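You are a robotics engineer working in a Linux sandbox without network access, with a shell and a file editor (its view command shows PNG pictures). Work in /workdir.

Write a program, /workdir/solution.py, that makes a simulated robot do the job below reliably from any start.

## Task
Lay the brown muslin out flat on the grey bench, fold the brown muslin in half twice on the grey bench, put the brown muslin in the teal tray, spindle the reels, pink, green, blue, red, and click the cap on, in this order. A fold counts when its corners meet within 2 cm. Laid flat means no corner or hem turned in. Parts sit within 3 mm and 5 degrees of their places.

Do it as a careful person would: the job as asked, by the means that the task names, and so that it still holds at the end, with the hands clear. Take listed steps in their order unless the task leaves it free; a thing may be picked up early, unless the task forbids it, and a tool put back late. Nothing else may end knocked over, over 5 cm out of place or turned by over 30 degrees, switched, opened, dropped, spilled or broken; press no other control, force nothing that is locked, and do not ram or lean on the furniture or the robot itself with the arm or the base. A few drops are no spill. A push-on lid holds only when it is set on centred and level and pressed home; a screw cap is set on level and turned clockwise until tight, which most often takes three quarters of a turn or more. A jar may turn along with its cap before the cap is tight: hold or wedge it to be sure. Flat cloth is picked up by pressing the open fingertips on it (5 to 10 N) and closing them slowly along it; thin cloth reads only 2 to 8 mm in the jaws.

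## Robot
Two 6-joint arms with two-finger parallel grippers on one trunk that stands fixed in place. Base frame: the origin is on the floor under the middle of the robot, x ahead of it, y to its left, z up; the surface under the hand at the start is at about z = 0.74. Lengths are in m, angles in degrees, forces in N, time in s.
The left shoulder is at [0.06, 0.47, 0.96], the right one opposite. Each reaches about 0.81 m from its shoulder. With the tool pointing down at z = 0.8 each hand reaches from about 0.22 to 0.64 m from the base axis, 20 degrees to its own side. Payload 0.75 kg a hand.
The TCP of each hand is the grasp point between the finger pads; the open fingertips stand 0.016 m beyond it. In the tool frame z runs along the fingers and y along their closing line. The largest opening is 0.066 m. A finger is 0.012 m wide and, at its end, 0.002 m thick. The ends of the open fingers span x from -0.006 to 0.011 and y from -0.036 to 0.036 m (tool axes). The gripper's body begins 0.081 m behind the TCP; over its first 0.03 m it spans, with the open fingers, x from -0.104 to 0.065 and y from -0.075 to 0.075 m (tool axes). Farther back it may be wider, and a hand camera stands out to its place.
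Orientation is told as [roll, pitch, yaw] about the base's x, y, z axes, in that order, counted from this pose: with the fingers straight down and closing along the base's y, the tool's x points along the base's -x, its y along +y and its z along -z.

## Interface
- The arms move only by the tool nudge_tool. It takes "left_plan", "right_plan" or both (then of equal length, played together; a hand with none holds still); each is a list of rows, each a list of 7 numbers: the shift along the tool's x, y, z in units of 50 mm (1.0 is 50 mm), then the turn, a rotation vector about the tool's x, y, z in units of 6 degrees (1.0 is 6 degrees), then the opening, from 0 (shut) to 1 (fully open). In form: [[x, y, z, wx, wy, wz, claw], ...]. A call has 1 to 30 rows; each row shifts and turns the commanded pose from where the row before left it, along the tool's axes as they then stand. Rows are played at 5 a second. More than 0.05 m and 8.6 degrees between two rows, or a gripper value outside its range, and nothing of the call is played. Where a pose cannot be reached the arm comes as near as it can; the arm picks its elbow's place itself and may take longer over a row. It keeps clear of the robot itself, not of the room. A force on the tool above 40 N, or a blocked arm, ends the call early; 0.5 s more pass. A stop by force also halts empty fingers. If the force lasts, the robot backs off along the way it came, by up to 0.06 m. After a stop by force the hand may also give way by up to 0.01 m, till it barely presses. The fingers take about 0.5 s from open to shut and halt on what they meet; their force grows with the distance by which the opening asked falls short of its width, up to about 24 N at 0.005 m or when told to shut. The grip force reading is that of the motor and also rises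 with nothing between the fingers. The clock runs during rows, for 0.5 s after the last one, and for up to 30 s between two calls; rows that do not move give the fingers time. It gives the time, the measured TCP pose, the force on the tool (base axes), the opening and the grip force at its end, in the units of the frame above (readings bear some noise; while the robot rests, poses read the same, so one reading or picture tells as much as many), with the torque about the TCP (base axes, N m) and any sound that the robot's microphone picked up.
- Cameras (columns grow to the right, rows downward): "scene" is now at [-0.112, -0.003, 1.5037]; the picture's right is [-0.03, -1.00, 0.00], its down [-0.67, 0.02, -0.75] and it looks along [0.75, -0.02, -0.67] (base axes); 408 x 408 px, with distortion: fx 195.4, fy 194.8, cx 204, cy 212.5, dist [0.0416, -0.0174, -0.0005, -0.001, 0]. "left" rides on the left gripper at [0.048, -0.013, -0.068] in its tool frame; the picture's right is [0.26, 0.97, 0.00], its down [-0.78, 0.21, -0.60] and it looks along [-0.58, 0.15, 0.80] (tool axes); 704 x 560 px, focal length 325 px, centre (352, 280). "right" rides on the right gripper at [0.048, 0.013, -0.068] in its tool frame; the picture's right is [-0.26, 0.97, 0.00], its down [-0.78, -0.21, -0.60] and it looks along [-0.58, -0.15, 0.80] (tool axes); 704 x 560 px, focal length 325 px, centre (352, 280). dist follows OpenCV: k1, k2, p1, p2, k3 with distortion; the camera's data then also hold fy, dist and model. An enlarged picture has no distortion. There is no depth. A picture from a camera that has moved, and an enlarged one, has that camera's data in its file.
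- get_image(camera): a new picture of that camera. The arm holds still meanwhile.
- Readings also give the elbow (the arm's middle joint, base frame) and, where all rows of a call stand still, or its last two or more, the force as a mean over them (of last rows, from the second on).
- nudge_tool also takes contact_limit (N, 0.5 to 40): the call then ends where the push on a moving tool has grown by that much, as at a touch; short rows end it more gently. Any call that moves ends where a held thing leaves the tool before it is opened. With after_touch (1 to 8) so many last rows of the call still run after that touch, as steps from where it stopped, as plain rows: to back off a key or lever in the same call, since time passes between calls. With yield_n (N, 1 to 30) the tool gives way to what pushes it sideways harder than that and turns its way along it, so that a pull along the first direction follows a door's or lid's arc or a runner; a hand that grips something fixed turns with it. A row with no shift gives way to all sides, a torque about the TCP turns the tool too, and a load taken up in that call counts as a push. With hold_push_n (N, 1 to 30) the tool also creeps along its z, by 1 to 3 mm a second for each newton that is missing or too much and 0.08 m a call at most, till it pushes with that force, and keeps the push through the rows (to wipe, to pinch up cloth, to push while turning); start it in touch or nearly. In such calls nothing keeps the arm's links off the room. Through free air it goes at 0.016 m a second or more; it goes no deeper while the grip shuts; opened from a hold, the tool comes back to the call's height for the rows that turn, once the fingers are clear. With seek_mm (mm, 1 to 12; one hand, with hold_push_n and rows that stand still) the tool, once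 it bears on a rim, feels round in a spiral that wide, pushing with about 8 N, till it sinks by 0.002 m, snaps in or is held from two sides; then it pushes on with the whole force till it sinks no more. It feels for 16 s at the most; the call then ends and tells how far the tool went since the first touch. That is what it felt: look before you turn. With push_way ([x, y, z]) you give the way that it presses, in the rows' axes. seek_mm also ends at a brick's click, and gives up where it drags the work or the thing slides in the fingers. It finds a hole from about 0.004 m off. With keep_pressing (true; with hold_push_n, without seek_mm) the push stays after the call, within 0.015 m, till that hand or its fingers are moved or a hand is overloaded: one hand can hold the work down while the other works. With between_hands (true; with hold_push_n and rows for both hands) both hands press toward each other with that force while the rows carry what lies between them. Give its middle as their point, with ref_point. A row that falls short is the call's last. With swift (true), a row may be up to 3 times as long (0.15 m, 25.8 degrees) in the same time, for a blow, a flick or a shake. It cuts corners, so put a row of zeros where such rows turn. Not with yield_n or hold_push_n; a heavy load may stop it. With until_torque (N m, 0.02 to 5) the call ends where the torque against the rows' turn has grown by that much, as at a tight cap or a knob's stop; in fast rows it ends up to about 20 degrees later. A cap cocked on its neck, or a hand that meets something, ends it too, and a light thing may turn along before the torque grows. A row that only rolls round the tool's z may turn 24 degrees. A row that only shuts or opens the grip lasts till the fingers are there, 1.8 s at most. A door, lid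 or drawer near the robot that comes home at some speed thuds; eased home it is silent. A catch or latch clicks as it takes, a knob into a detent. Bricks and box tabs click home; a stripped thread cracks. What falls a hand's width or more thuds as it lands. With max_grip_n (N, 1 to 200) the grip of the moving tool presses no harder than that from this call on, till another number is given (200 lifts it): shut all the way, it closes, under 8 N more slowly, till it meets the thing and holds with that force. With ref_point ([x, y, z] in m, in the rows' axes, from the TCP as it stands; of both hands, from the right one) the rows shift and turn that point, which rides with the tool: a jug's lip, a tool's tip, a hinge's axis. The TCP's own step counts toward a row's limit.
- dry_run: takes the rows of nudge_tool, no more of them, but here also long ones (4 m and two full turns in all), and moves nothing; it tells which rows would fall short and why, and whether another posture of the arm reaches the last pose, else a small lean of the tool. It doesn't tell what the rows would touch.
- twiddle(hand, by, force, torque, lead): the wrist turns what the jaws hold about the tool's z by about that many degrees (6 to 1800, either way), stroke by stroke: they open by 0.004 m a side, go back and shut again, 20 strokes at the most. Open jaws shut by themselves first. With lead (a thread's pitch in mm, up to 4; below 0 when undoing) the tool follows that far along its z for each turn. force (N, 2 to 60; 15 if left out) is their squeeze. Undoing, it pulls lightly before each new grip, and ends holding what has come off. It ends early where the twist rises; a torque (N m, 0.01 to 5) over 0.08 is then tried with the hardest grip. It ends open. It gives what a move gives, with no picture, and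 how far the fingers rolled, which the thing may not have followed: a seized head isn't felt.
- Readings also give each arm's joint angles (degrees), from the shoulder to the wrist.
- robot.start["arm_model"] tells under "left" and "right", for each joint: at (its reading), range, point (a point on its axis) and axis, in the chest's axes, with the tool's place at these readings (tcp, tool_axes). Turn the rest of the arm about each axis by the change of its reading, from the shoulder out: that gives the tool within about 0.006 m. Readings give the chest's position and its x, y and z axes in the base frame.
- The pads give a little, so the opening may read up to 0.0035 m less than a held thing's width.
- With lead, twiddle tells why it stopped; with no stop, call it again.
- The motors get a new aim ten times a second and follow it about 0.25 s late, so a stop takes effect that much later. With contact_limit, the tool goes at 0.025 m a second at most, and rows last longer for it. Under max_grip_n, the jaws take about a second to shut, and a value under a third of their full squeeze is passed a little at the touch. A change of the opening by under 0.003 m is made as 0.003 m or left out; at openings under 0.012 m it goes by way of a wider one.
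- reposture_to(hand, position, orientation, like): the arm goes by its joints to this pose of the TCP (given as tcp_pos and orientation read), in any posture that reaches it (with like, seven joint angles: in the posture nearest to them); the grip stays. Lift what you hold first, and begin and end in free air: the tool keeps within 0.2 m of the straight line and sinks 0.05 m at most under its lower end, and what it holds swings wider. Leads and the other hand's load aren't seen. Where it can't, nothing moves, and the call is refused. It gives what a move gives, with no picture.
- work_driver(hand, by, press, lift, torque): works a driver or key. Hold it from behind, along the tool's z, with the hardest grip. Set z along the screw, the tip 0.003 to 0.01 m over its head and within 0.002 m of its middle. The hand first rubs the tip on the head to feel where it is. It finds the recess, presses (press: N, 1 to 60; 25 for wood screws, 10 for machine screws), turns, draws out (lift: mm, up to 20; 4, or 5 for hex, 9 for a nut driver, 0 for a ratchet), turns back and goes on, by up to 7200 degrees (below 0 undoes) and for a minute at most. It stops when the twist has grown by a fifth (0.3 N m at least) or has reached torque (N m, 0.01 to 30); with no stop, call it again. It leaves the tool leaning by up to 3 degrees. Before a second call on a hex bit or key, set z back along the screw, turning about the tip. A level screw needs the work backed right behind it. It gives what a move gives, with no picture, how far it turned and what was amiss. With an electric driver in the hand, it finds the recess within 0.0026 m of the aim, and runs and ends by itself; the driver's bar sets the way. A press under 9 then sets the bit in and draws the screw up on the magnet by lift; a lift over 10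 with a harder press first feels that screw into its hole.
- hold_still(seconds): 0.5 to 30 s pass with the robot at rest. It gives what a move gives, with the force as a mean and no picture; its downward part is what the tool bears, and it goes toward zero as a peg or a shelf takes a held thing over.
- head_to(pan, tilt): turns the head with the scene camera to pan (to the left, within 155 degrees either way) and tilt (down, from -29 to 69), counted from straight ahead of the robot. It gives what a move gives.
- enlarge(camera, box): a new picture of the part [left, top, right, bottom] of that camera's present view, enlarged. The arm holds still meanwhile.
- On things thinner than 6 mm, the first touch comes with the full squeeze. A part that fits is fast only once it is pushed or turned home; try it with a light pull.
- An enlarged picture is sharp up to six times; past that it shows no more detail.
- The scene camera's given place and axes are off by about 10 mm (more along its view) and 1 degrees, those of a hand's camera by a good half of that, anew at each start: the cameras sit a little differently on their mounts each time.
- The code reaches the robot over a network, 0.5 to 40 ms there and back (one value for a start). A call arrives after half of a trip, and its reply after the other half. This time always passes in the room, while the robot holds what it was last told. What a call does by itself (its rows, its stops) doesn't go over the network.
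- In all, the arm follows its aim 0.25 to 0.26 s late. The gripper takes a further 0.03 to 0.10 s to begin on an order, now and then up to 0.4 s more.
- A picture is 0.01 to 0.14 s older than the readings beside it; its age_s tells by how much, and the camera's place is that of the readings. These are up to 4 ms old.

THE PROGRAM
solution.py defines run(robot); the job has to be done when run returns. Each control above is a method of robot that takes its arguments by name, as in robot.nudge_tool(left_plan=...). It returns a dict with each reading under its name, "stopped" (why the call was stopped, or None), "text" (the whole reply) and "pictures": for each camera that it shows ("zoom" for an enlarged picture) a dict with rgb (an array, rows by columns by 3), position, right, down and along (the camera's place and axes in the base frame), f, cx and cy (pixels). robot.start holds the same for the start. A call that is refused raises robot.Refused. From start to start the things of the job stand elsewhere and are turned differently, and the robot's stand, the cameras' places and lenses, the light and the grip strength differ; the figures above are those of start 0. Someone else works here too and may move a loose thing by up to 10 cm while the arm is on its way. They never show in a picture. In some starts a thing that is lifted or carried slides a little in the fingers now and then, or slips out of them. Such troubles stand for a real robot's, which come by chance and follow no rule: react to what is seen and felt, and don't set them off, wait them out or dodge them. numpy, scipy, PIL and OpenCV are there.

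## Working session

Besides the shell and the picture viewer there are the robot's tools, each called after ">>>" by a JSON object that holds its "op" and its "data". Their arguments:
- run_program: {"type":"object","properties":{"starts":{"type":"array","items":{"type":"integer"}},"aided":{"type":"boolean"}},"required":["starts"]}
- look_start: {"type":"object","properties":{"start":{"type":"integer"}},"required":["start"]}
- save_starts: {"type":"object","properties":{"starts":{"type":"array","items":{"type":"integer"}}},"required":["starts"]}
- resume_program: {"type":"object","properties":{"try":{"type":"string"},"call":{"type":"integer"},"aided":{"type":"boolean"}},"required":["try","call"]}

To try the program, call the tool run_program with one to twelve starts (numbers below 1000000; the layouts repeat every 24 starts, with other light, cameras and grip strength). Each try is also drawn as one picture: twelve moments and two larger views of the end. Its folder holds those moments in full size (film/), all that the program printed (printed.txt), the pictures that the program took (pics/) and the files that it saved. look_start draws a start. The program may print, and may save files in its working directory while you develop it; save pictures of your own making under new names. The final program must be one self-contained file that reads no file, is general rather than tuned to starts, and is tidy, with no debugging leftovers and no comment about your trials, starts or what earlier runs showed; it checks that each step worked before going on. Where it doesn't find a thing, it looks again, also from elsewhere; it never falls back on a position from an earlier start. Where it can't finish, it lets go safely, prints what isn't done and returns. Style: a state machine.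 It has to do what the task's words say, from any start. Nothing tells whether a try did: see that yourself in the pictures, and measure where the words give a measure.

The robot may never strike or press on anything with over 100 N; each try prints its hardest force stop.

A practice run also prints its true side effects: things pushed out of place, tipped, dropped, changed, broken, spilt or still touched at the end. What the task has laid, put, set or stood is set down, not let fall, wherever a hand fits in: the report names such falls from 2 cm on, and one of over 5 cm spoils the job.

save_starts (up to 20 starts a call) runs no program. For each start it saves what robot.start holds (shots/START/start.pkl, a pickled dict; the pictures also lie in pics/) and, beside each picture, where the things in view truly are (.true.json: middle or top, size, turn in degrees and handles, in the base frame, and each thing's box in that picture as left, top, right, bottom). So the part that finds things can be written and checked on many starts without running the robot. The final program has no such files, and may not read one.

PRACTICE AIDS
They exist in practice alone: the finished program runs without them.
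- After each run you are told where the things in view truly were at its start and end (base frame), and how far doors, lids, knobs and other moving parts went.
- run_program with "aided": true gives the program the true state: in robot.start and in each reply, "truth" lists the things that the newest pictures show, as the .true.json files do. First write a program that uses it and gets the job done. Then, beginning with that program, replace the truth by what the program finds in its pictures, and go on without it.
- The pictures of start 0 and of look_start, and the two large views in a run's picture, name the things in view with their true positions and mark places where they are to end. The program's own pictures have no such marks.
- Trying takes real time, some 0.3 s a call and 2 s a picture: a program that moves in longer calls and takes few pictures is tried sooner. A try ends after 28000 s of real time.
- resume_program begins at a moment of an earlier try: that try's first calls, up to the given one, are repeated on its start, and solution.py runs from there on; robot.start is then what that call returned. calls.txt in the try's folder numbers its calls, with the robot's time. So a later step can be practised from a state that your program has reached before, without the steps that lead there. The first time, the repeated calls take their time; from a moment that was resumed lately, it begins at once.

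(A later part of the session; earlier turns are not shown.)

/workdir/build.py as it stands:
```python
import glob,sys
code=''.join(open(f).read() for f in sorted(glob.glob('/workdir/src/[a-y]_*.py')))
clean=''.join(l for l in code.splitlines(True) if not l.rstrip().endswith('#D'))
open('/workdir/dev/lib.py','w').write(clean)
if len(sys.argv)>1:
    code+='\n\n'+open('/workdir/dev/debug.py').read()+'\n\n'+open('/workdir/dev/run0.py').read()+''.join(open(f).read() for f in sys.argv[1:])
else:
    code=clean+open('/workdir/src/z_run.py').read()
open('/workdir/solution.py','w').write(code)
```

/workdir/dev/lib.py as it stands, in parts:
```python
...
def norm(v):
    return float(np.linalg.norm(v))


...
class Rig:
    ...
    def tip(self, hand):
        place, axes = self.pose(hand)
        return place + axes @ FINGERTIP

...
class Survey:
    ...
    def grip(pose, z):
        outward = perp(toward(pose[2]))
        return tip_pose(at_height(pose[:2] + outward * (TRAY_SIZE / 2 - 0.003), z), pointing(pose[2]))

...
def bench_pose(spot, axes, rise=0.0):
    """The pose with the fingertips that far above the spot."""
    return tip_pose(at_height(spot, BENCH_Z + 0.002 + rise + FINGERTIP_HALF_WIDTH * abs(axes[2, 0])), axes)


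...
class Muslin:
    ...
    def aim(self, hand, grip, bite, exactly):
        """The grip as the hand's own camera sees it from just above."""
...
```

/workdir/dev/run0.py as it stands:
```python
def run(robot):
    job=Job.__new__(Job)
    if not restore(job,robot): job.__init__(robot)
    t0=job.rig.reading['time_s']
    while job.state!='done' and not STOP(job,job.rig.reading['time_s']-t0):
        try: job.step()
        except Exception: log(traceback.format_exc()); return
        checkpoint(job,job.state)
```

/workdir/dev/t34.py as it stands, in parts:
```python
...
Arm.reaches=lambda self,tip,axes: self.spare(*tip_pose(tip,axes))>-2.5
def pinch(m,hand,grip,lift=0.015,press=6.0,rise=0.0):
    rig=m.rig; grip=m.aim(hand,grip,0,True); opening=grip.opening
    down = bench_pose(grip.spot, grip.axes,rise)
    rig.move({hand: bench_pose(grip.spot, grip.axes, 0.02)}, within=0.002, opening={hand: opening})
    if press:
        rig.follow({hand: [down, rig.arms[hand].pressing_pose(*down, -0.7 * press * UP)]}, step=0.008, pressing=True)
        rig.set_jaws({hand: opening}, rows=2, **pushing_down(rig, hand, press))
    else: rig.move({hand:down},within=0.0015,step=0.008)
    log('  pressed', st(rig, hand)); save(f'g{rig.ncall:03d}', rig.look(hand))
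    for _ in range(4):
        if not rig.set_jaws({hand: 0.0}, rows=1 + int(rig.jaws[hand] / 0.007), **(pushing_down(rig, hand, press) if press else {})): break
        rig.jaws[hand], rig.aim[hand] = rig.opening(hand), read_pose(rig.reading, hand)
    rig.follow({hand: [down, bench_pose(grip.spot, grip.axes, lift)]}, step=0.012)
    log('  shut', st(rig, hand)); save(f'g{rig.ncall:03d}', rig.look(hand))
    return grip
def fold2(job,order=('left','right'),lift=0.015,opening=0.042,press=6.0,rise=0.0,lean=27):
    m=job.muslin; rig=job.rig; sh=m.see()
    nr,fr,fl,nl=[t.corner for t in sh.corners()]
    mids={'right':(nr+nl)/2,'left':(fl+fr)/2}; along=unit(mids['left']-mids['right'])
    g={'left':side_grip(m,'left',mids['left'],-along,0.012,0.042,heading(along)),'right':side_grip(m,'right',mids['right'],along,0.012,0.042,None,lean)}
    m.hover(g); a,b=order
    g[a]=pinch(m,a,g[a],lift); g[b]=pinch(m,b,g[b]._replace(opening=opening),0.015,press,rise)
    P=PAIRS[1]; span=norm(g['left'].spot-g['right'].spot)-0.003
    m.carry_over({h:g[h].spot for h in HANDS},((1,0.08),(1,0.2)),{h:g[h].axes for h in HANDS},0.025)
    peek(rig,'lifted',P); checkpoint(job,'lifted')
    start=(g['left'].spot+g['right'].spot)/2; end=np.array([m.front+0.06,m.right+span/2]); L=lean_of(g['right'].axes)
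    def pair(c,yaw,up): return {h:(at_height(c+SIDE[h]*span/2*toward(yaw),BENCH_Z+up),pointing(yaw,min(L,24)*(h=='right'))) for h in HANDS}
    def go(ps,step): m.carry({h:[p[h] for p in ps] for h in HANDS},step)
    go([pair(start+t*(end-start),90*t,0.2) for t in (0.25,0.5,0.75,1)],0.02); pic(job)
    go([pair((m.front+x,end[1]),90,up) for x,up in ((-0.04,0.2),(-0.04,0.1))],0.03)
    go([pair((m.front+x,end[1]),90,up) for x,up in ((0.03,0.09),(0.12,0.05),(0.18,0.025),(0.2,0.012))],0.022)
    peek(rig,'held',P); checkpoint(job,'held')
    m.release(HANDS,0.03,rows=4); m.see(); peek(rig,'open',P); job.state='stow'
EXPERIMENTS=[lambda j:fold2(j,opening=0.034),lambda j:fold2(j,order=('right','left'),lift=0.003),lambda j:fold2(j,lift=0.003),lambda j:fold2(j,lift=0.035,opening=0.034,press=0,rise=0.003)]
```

>>> {"op": "resume_program", "data": {"try": "087_start14", "call": 169, "aided": true}}

```text
start 14: the program ran to its end; ended at 315 s after 39 calls; force stops 0; side effects: ck tray was pushed out of place; picture: runs/100_start14/film.png
truly, at the start (base frame, m): brown muslin middle [0.536, 0.073, 0.763], its own corners [[0.502, 0.062, 0.741], [0.557, -0.037, 0.756], [0.5, 0.121, 0.789], [0.489, 0.205, 0.746]], 18% lying open; grey bench top [0.68, 0.035, 0.74], turned -90.0 degrees; tray top [0.434, 0.324, 0.745], turned -90.0 degrees; pink lace reel middle [0.422, -0.282, 0.76], turned -176.0 degrees; green lace reel middle [0.311, -0.159, 0.756], turned -144.0 degrees; blue lace reel middle [0.392, -0.385, 0.756], turned -86.0 degrees; red lace reel middle [0.314, -0.298, 0.758], turned -81.0 degrees; wooden end cap middle [0.47, -0.183, 0.757], turned -60.0 degrees; small project board middle [0.47, -0.27, 0.744], turned -90.0 degrees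; reel spindle middle [0.56, -0.245, 0.805], turned -90.0 degrees; teal tray middle [0.434, 0.324, 0.755], turned -90.0 degrees
truly, at the end (base frame, m): brown muslin middle [0.407, -0.032, 0.743], its own corners [[0.338, -0.121, 0.742], [0.32, -0.116, 0.742], [0.32, -0.117, 0.744], [0.32, -0.115, 0.75]], 26% lying open; grey bench top [0.68, 0.035, 0.74], turned -90.0 degrees; tray top [0.418, 0.573, 0.745], turned -89.0 degrees; pink lace reel middle [0.422, -0.282, 0.76], turned -176.0 degrees; green lace reel middle [0.311, -0.159, 0.756], turned -144.0 degrees; blue lace reel middle [0.392, -0.385, 0.756], turned -86.0 degrees; red lace reel middle [0.314, -0.298, 0.758], turned -81.0 degrees; wooden end cap middle [0.47, -0.183, 0.757], turned -60.0 degrees; teal tray middle [0.418, 0.573, 0.755], turned -89.0 degrees; small project board middle [0.47, -0.27, 0.744], turned -90.0 degrees; reel spindle middle [0.56, -0.245, 0.805], turned -90.0 degrees; yellow t-shirt middle [0.643, 0.549, 0.772], its own corners (two of the hem, then the upper outer ends) [[0.564, 0.545, 0.741], [0.636, 0.553, 0.741], [0.692, 0.451, 0.741], [0.588, 0.626, 0.741]], the middle of its top edge [0.727, 0.527, 0.745], 20% lying open
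```

```bash
cd /workdir && W=150 C=7 H=230 ./shown 4 '[gs][0-9]*' | grep -v "^     true"
```

```text
15:36:44
runs/097_start14/
  side shift [-0.008, -0.0]
  pressed [178 t273.9] left tip[0.4886, 0.0905, 0.7435] lean1 F[1.1, -0.3, 9.2] w0.0421
  shut [181 t278.2] left tip[0.4873, 0.0902, 0.7634] lean0 F[0.6, -0.5, -2.5] w0.0024
  side shift [-0.001, -0.0]
  pressed [190 t285.1] right tip[0.3387, 0.0904, 0.7471] lean29 F[0.0, -0.2, 10.8] w0.0337
   STOP 192 stopped in row 4 (right hand): the held thing left the tool; the commanded pose is now the measured one
  shut [194 t290.1] right tip[0.3392, 0.0946, 0.7531] lean30 F[2.5, 8.2, -1.4] w0.0024
   lifted [-18.0, -19.0, 27.0] [2.0, -1.0, 0.0] [-3.0, 27.0, 11.0] low [0.323, 0.097] [0.323, 0.097] [0.323, 0.097] top 0.955
   held [21.0, -16.0, -1.0] [-0.0, 1.0, -3.0] [0.0, -1.0, 5.0] low [0.319, -0.112] [0.319, -0.112] [0.319, -0.112] top 0.765
   open [20.0, -16.0, 0.0] [-0.0, 1.0, -3.0] [0.0, 0.0, 6.0] low [0.319, -0.112] [0.319, -0.112] [0.319, -0.112] top 0.765
runs/098_start14/
  side shift [-0.008, -0.0]
  pressed [179 t275.3] right tip[0.3331, 0.0923, 0.7471] lean29 F[2.8, 4.9, 11.2] w0.0415
  shut [182 t280.4] right tip[0.3359, 0.0917, 0.7591] lean30 F[1.1, 6.4, -2.7] w0.0016
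  side shift [-0.007, -0.0]
  pressed [191 t287.5] left tip[0.4875, 0.0905, 0.7433] lean0 F[0.0, 0.4, 8.8] w0.042
  shut [194 t292.6] left tip[0.486, 0.0914, 0.761] lean1 F[-0.4, -0.2, -3.3] w0.0023
   lifted [-63.0, 6.0, 39.0] [15.0, -33.0, 0.0] [-70.0, 16.0, 40.0] low [0.403, 0.085] [0.403, 0.085] [0.403, 0.085] top 0.961
   held [-4.0, -138.0, 3.0] [37.0, -20.0, 1.0] [-29.0, -120.0, 0.0] low [0.347, 0.021] [0.347, 0.021] [0.347, 0.021] top 0.78
   open [-4.0, -138.0, 3.0] [37.0, -20.0, 1.0] [-29.0, -120.0, 0.0] low [0.347, 0.021] [0.347, 0.021] [0.347, 0.021] top 0.777
runs/099_start14/
  side shift [-0.008, -0.0]
  pressed [179 t274.6] left tip[0.4885, 0.0902, 0.7433] lean0 F[-3.2, 2.0, 7.7] w0.0421
  shut [182 t278.3] left tip[0.4906, 0.0899, 0.7535] lean1 F[-0.6, 0.9, -2.3] w0.0024
  side shift [-0.001, -0.0]
  pressed [190 t284.1] right tip[0.339, 0.0895, 0.7472] lean29 F[3.1, 8.0, 10.8] w0.0416
  shut [193 t288.4] right tip[0.3396, 0.0897, 0.7697] lean30 F[2.7, 6.7, -2.3] w0.003
   lifted [-13.0, 2.0, 23.0] [2.0, -2.0, 0.0] [-3.0, 5.0, 4.0] low [0.332, 0.097] [0.332, 0.097] [0.332, 0.097] top 0.962
   held [23.0, -17.0, -1.0] [-0.0, 2.0, -3.0] [-1.0, 1.0, 6.0] low [0.323, -0.112] [0.323, -0.112] [0.323, -0.112] top 0.765
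   open [23.0, -17.0, 1.0] [-0.0, 1.0, -3.0] [-1.0, 1.0, 6.0] low [0.323, -0.112] [0.323, -0.112] [0.323, -0.112] top 0.768
runs/100_start14/
  side shift [-0.009, -0.0]
  pressed [179 t275.0] left tip[0.4866, 0.0913, 0.7432] lean0 F[3.2, -3.8, 9.7] w0.0421
  shut [182 t284.7] left tip[0.4872, 0.0924, 0.7829] lean0 F[-0.1, -0.5, -2.4] w0.004
  side shift [0.0, 0.0]
  pressed [192 t291.9] right tip[0.341, 0.0902, 0.7474] lean30 F[0.7, -0.5, 3.5] w0.0335
  shut [195 t295.6] right tip[0.3388, 0.0868, 0.7521] lean30 F[2.3, 4.9, -1.4] w0.003
   lifted [2.0, -5.0, 16.0] [2.0, -1.0, 0.0] [-1.0, 11.0, 9.0] low [0.335, 0.1] [0.335, 0.1] [0.335, 0.1] top 0.963
   held [19.0, -4.0, -2.0] [0.0, 0.0, -3.0] [-0.0, 1.0, 5.0] low [0.322, -0.116] [0.322, -0.116] [0.322, -0.116] top 0.764
   REACH left -1.3 [0.482, 0.048, 0.813]
   open [18.0, -4.0, -2.0] [-0.0, 1.0, -2.0] [-0.0, 2.0, 6.0] low [0.322, -0.116] [0.322, -0.116] [0.322, -0.116] top 0.758
```

View /workdir/view/a.png

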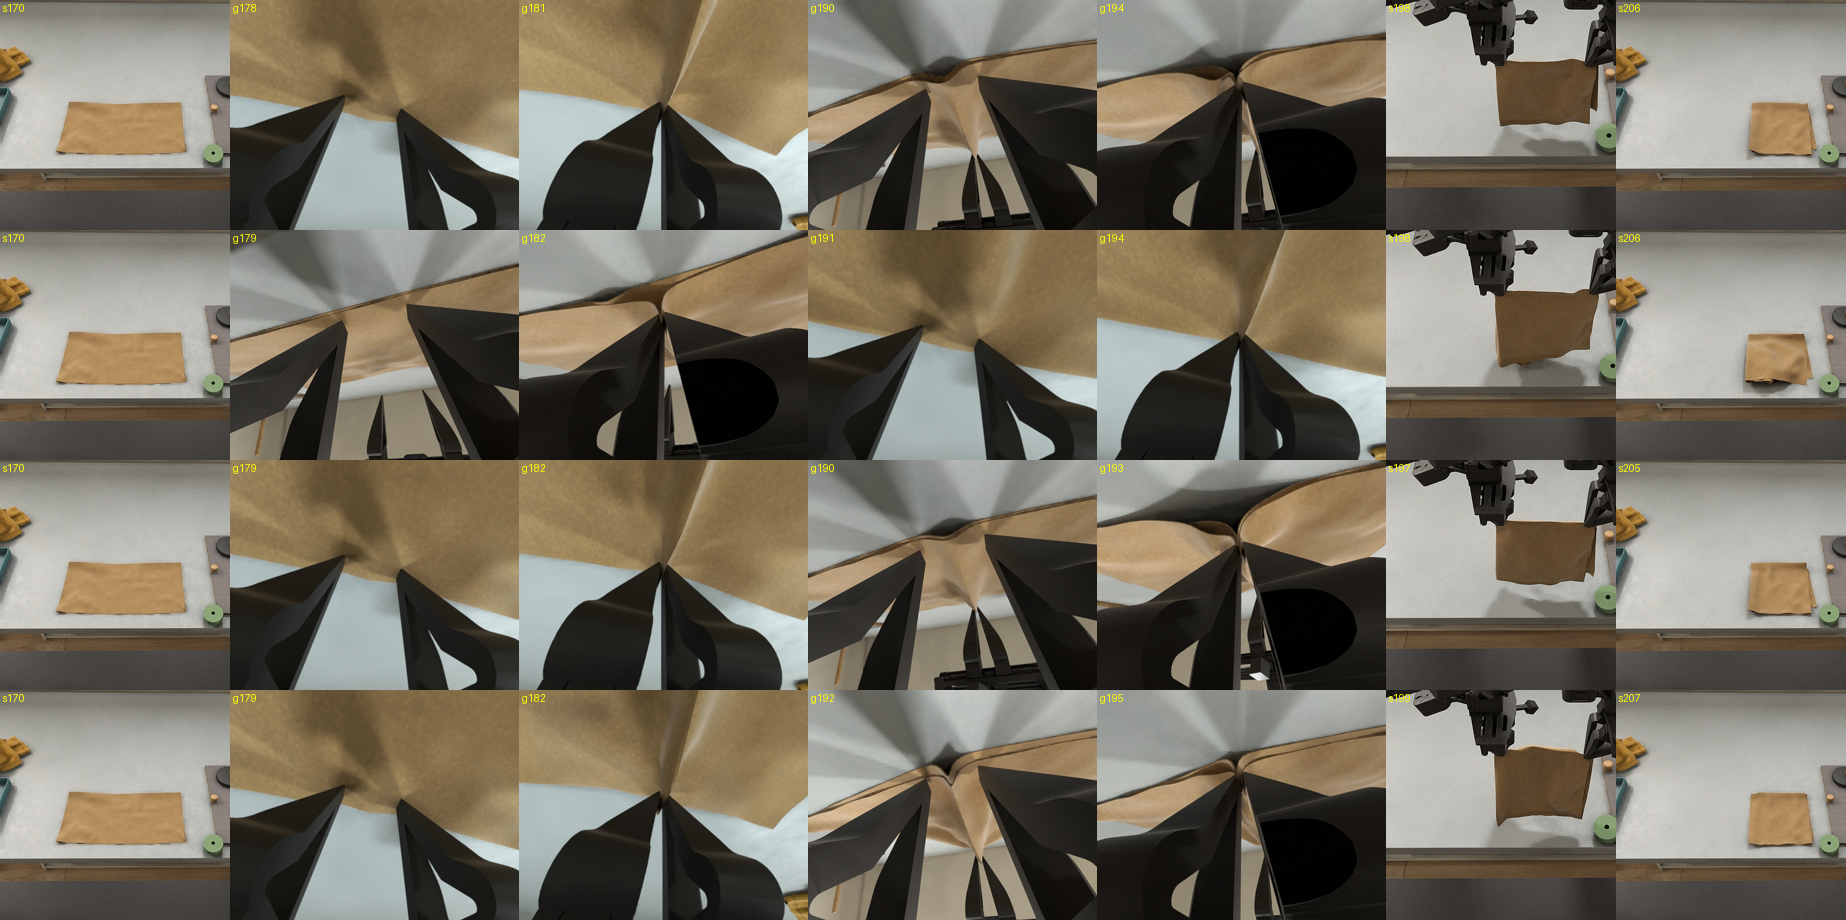

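```bash
cd /workdir && python - <<'E'
s=open('dev/t34.py').read()
s=s.replace("def pinch(m,hand,grip,lift=0.015,press=6.0,rise=0.0):\n    rig=m.rig; grip=m.aim(hand,grip,0,True)","def pinch(m,hand,grip,lift=0.015,press=6.0,rise=0.0,rows=None):\n    rig=m.rig; grip=m.aim(hand,grip,0,True) if press else grip")
s=s.replace("bench_pose(grip.spot, grip.axes, 0.02)}, within","bench_pose(grip.spot, grip.axes, 0.02+rise)}, within").replace("rows=1 + int(rig.jaws[hand] / 0.007)","rows=rows or 1 + int(rig.jaws[hand] / 0.007)")
s=s.replace("rise=0.0,lean=27):","rise=0.0,lean=27,inset=0.012,rows=None):").replace("along,0.012,0.042,None,lean","along,inset,0.042,None,lean").replace("0.015,press,rise)","0.015+rise,press,rise,rows)")
s=s.replace("span=norm(g['left'].spot-g['right'].spot)-0.003","span=min(norm(rig.tip('left')-rig.tip('right'))-0.002,0.155)").replace("((1,0.08),(1,0.2))","((1,0.11),(1,0.2))")
s=s[:s.index('EXPERIMENTS')]
open('dev/t34.py','w').write(s)
open('dev/t35.py','w').write('''exec(open('/workdir/dev/t34.py').read())
EXPERIMENTS=[lambda j:fold2(j,lift=0.06,opening=0.04,press=0,rise=0.008,inset=0.016,rows=1),lambda j:fold2(j,lift=0.09,opening=0.04,press=0,rise=0.016,inset=0.022),lambda j:fold2(j,lift=0.04,opening=0.04,press=0,rise=0.008,inset=0.032,lean=33)]
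''')
E
rm -f dev/exp/*; python build.py dev/t35.py
```

```text
(no output)
```

>>> {"op": "resume_program", "data": {"try": "087_start14", "call": 169, "aided": true}}

```text
start 14: the program ran to its end; ended at 316 s after 37 calls; force stops 0; side effects: ck tray was pushed out of place; picture: runs/101_start14/film.png
truly, at the start (base frame, m): brown muslin middle [0.536, 0.073, 0.763], its own corners [[0.502, 0.062, 0.741], [0.557, -0.037, 0.756], [0.5, 0.121, 0.789], [0.489, 0.205, 0.746]], 18% lying open; grey bench top [0.68, 0.035, 0.74], turned -90.0 degrees; tray top [0.434, 0.324, 0.745], turned -90.0 degrees; pink lace reel middle [0.422, -0.282, 0.76], turned -176.0 degrees; green lace reel middle [0.311, -0.159, 0.756], turned -144.0 degrees; blue lace reel middle [0.392, -0.385, 0.756], turned -86.0 degrees; red lace reel middle [0.314, -0.298, 0.758], turned -81.0 degrees; wooden end cap middle [0.47, -0.183, 0.757], turned -60.0 degrees; small project board middle [0.47, -0.27, 0.744], turned -90.0 degrees; reel spindle middle [0.56, -0.245, 0.805], turned -90.0 degrees; teal tray middle [0.434, 0.324, 0.755], turned -90.0 degrees
truly, at the end (base frame, m): brown muslin middle [0.416, -0.03, 0.743], its own corners [[0.353, -0.124, 0.743], [0.342, -0.123, 0.743], [0.34, -0.124, 0.744], [0.341, -0.124, 0.75]], 26% lying open; grey bench top [0.68, 0.035, 0.74], turned -90.0 degrees; tray top [0.418, 0.573, 0.745], turned -89.0 degrees; pink lace reel middle [0.422, -0.282, 0.76], turned -176.0 degrees; green lace reel middle [0.311, -0.159, 0.756], turned -144.0 degrees; blue lace reel middle [0.392, -0.385, 0.756], turned -86.0 degrees; red lace reel middle [0.314, -0.298, 0.758], turned -81.0 degrees; wooden end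 cap middle [0.47, -0.183, 0.757], turned -60.0 degrees; teal tray middle [0.418, 0.573, 0.755], turned -89.0 degrees; small project board middle [0.47, -0.27, 0.744], turned -90.0 degrees; reel spindle middle [0.56, -0.245, 0.805], turned -90.0 degrees; yellow t-shirt middle [0.643, 0.549, 0.772], its own corners (two of the hem, then the upper outer ends) [[0.564, 0.545, 0.741], [0.636, 0.553, 0.741], [0.692, 0.451, 0.741], [0.588, 0.626, 0.741]], the middle of its top edge [0.727, 0.527, 0.745], 20% lying open
```

>>> {"op": "resume_program", "data": {"try": "087_start14", "call": 169, "aided": true}}

```text
start 14: the program ran to its end; ended at 265 s after 1 calls; force stops 0; side effects: ck tray was pushed out of place; picture: runs/102_start14/film.png
truly, at the start (base frame, m): brown muslin middle [0.536, 0.073, 0.763], its own corners [[0.502, 0.062, 0.741], [0.557, -0.037, 0.756], [0.5, 0.121, 0.789], [0.489, 0.205, 0.746]], 18% lying open; grey bench top [0.68, 0.035, 0.74], turned -90.0 degrees; tray top [0.434, 0.324, 0.745], turned -90.0 degrees; pink lace reel middle [0.422, -0.282, 0.76], turned -176.0 degrees; green lace reel middle [0.311, -0.159, 0.756], turned -144.0 degrees; blue lace reel middle [0.392, -0.385, 0.756], turned -86.0 degrees; red lace reel middle [0.314, -0.298, 0.758], turned -81.0 degrees; wooden end cap middle [0.47, -0.183, 0.757], turned -60.0 degrees; small project board middle [0.47, -0.27, 0.744], turned -90.0 degrees; reel spindle middle [0.56, -0.245, 0.805], turned -90.0 degrees; teal tray middle [0.434, 0.324, 0.755], turned -90.0 degrees
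truly, at the end (base frame, m): brown muslin middle [0.409, 0.089, 0.742], its own corners [[0.329, -0.087, 0.741], [0.329, -0.09, 0.741], [0.329, 0.267, 0.743], [0.328, 0.267, 0.75]], 49% lying open; grey bench top [0.68, 0.035, 0.74], turned -90.0 degrees; tray top [0.418, 0.573, 0.745], turned -89.0 degrees; pink lace reel middle [0.422, -0.282, 0.76], turned -176.0 degrees; green lace reel middle [0.311, -0.159, 0.756], turned -144.0 degrees; blue lace reel middle [0.392, -0.385, 0.756], turned -86.0 degrees; red lace reel middle [0.314, -0.298, 0.758], turned -81.0 degrees; wooden end cap middle [0.47, -0.183, 0.757], turned -60.0 degrees; teal tray middle [0.418, 0.573, 0.755], turned -89.0 degrees; small project board middle [0.47, -0.27, 0.744], turned -90.0 degrees; reel spindle middle [0.56, -0.245, 0.805], turned -90.0 degrees; yellow t-shirt middle [0.643, 0.549, 0.772], its own corners (two of the hem, then the upper outer ends) [[0.564, 0.545, 0.741], [0.636, 0.553, 0.741], [0.692, 0.451, 0.741], [0.588, 0.626, 0.741]], the middle of its top edge [0.727, 0.527, 0.745], 20% lying open
```

>>> {"op": "resume_program", "data": {"try": "087_start14", "call": 169, "aided": true}}

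```text
start 14: the program ran to its end; ended at 265 s after 1 calls; force stops 0; side effects: ck tray was pushed out of place; picture: runs/103_start14/film.png
truly, at the start (base frame, m): brown muslin middle [0.536, 0.073, 0.763], its own corners [[0.502, 0.062, 0.741], [0.557, -0.037, 0.756], [0.5, 0.121, 0.789], [0.489, 0.205, 0.746]], 18% lying open; grey bench top [0.68, 0.035, 0.74], turned -90.0 degrees; tray top [0.434, 0.324, 0.745], turned -90.0 degrees; pink lace reel middle [0.422, -0.282, 0.76], turned -176.0 degrees; green lace reel middle [0.311, -0.159, 0.756], turned -144.0 degrees; blue lace reel middle [0.392, -0.385, 0.756], turned -86.0 degrees; red lace reel middle [0.314, -0.298, 0.758], turned -81.0 degrees; wooden end cap middle [0.47, -0.183, 0.757], turned -60.0 degrees; small project board middle [0.47, -0.27, 0.744], turned -90.0 degrees; reel spindle middle [0.56, -0.245, 0.805], turned -90.0 degrees; teal tray middle [0.434, 0.324, 0.755], turned -90.0 degrees
truly, at the end (base frame, m): brown muslin middle [0.409, 0.089, 0.742], its own corners [[0.329, -0.087, 0.741], [0.329, -0.09, 0.741], [0.329, 0.267, 0.743], [0.328, 0.267, 0.75]], 49% lying open; grey bench top [0.68, 0.035, 0.74], turned -90.0 degrees; tray top [0.418, 0.573, 0.745], turned -89.0 degrees; pink lace reel middle [0.422, -0.282, 0.76], turned -176.0 degrees; green lace reel middle [0.311, -0.159, 0.756], turned -144.0 degrees; blue lace reel middle [0.392, -0.385, 0.756], turned -86.0 degrees; red lace reel middle [0.314, -0.298, 0.758], turned -81.0 degrees; wooden end cap middle [0.47, -0.183, 0.757], turned -60.0 degrees; teal tray middle [0.418, 0.573, 0.755], turned -89.0 degrees; small project board middle [0.47, -0.27, 0.744], turned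 -90.0 degrees; reel spindle middle [0.56, -0.245, 0.805], turned -90.0 degrees; yellow t-shirt middle [0.643, 0.549, 0.772], its own corners (two of the hem, then the upper outer ends) [[0.564, 0.545, 0.741], [0.636, 0.553, 0.741], [0.692, 0.451, 0.741], [0.588, 0.626, 0.741]], the middle of its top edge [0.727, 0.527, 0.745], 20% lying open
```

```bash
cd /workdir && W=150 ./shown 3 '[gs][0-9]*' | grep -v "^     true"; ./m 4 360 $(for d in $(ls -d runs/*/ | tail -3); do ls -tr $d/[gs][0-9]*.png | tail -4; done)
```

```text
15:43:27
runs/101_start14/
  side shift [-0.008, -0.0]
  pressed [179 t275.5] left tip[0.4876, 0.0913, 0.7435] lean0 F[-3.8, 1.9, 7.8] w0.0421
  shut [182 t281.2] left tip[0.4883, 0.0913, 0.8077] lean0 F[0.0, 0.1, -2.2] w0.0024
  pressed [190 t287.7] right tip[0.3455, 0.0905, 0.7525] lean33 F[-0.2, -1.4, 0.9] w0.0395
  shut [193 t294.4] right tip[0.3427, 0.0886, 0.7634] lean33 F[2.5, 7.8, -3.0] w0.003
   lifted [4.0, -5.0, 1.0] [-1.0, -2.0, 3.0] [-9.0, 12.0, 8.0] low [0.325, 0.092] [0.325, 0.092] [0.325, 0.092] top 0.969
   held [11.0, 1.0, -1.0] [2.0, 1.0, -1.0] [2.0, 0.0, 5.0] low [0.343, -0.123] [0.343, -0.123] [0.343, -0.123] top 0.778
   open [13.0, 0.0, -1.0] [2.0, 1.0, -1.0] [1.0, 0.0, 6.0] low [0.342, -0.123] [0.342, -0.123] [0.342, -0.123] top 0.757
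runs/102_start14/
Traceback (most recent call last):
  File "<string>", line 9, in run
  File "solution.py", line 1694, in <lambda>
    EXPERIMENTS=[lambda j:fold2(j,lift=0.06,opening=0.04,press=0,rise=0.008,inset=0.016,rows=1),lambda j:fold2(j,lift=0.09,opening=0.04,press=0,rise=0
                                                                                                         ~~~~~^^^^^^^^^^^^^^^^^^^^^^^^^^^^^^^^^^^^^^^^
  File "<string>", line 23, in fold2
  File "solution.py", line 1215, in hover
    travel(self.rig, {h: hover_pose(g) for h, g in grips.items()}, 0.86,
                         ~~~~~~~~~~^^^
  File "solution.py", line 1115, in hover_pose
    return bench_pose(grip.spot - 0.04 * grip.axes[:2, 2], grip.axes, 0.05)
                                         ~~~~~~~~~^^^^^^^
TypeError: 'NoneType' object is not subscriptable

runs/103_start14/
Traceback (most recent call last):
  File "<string>", line 9, in run
  File "solution.py", line 1694, in <lambda>
    EXPERIMENTS=[lambda j:fold2(j,lift=0.06,opening=0.04,press=0,rise=0.008,inset=0.016,rows=1),lambda j:fold2(j,lift=0.09,opening=0.04,press=0,rise=0
                                                                                                                                                      
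  File "<string>", line 23, in fold2
  File "solution.py", line 1215, in hover
    travel(self.rig, {h: hover_pose(g) for h, g in grips.items()}, 0.86,
                         ~~~~~~~~~~^^^
  File "solution.py", line 1115, in hover_pose
    return bench_pose(grip.spot - 0.04 * grip.axes[:2, 2], grip.axes, 0.05)
                                         ~~~~~~~~~^^^^^^^
TypeError: 'NoneType' object is not subscriptable
```

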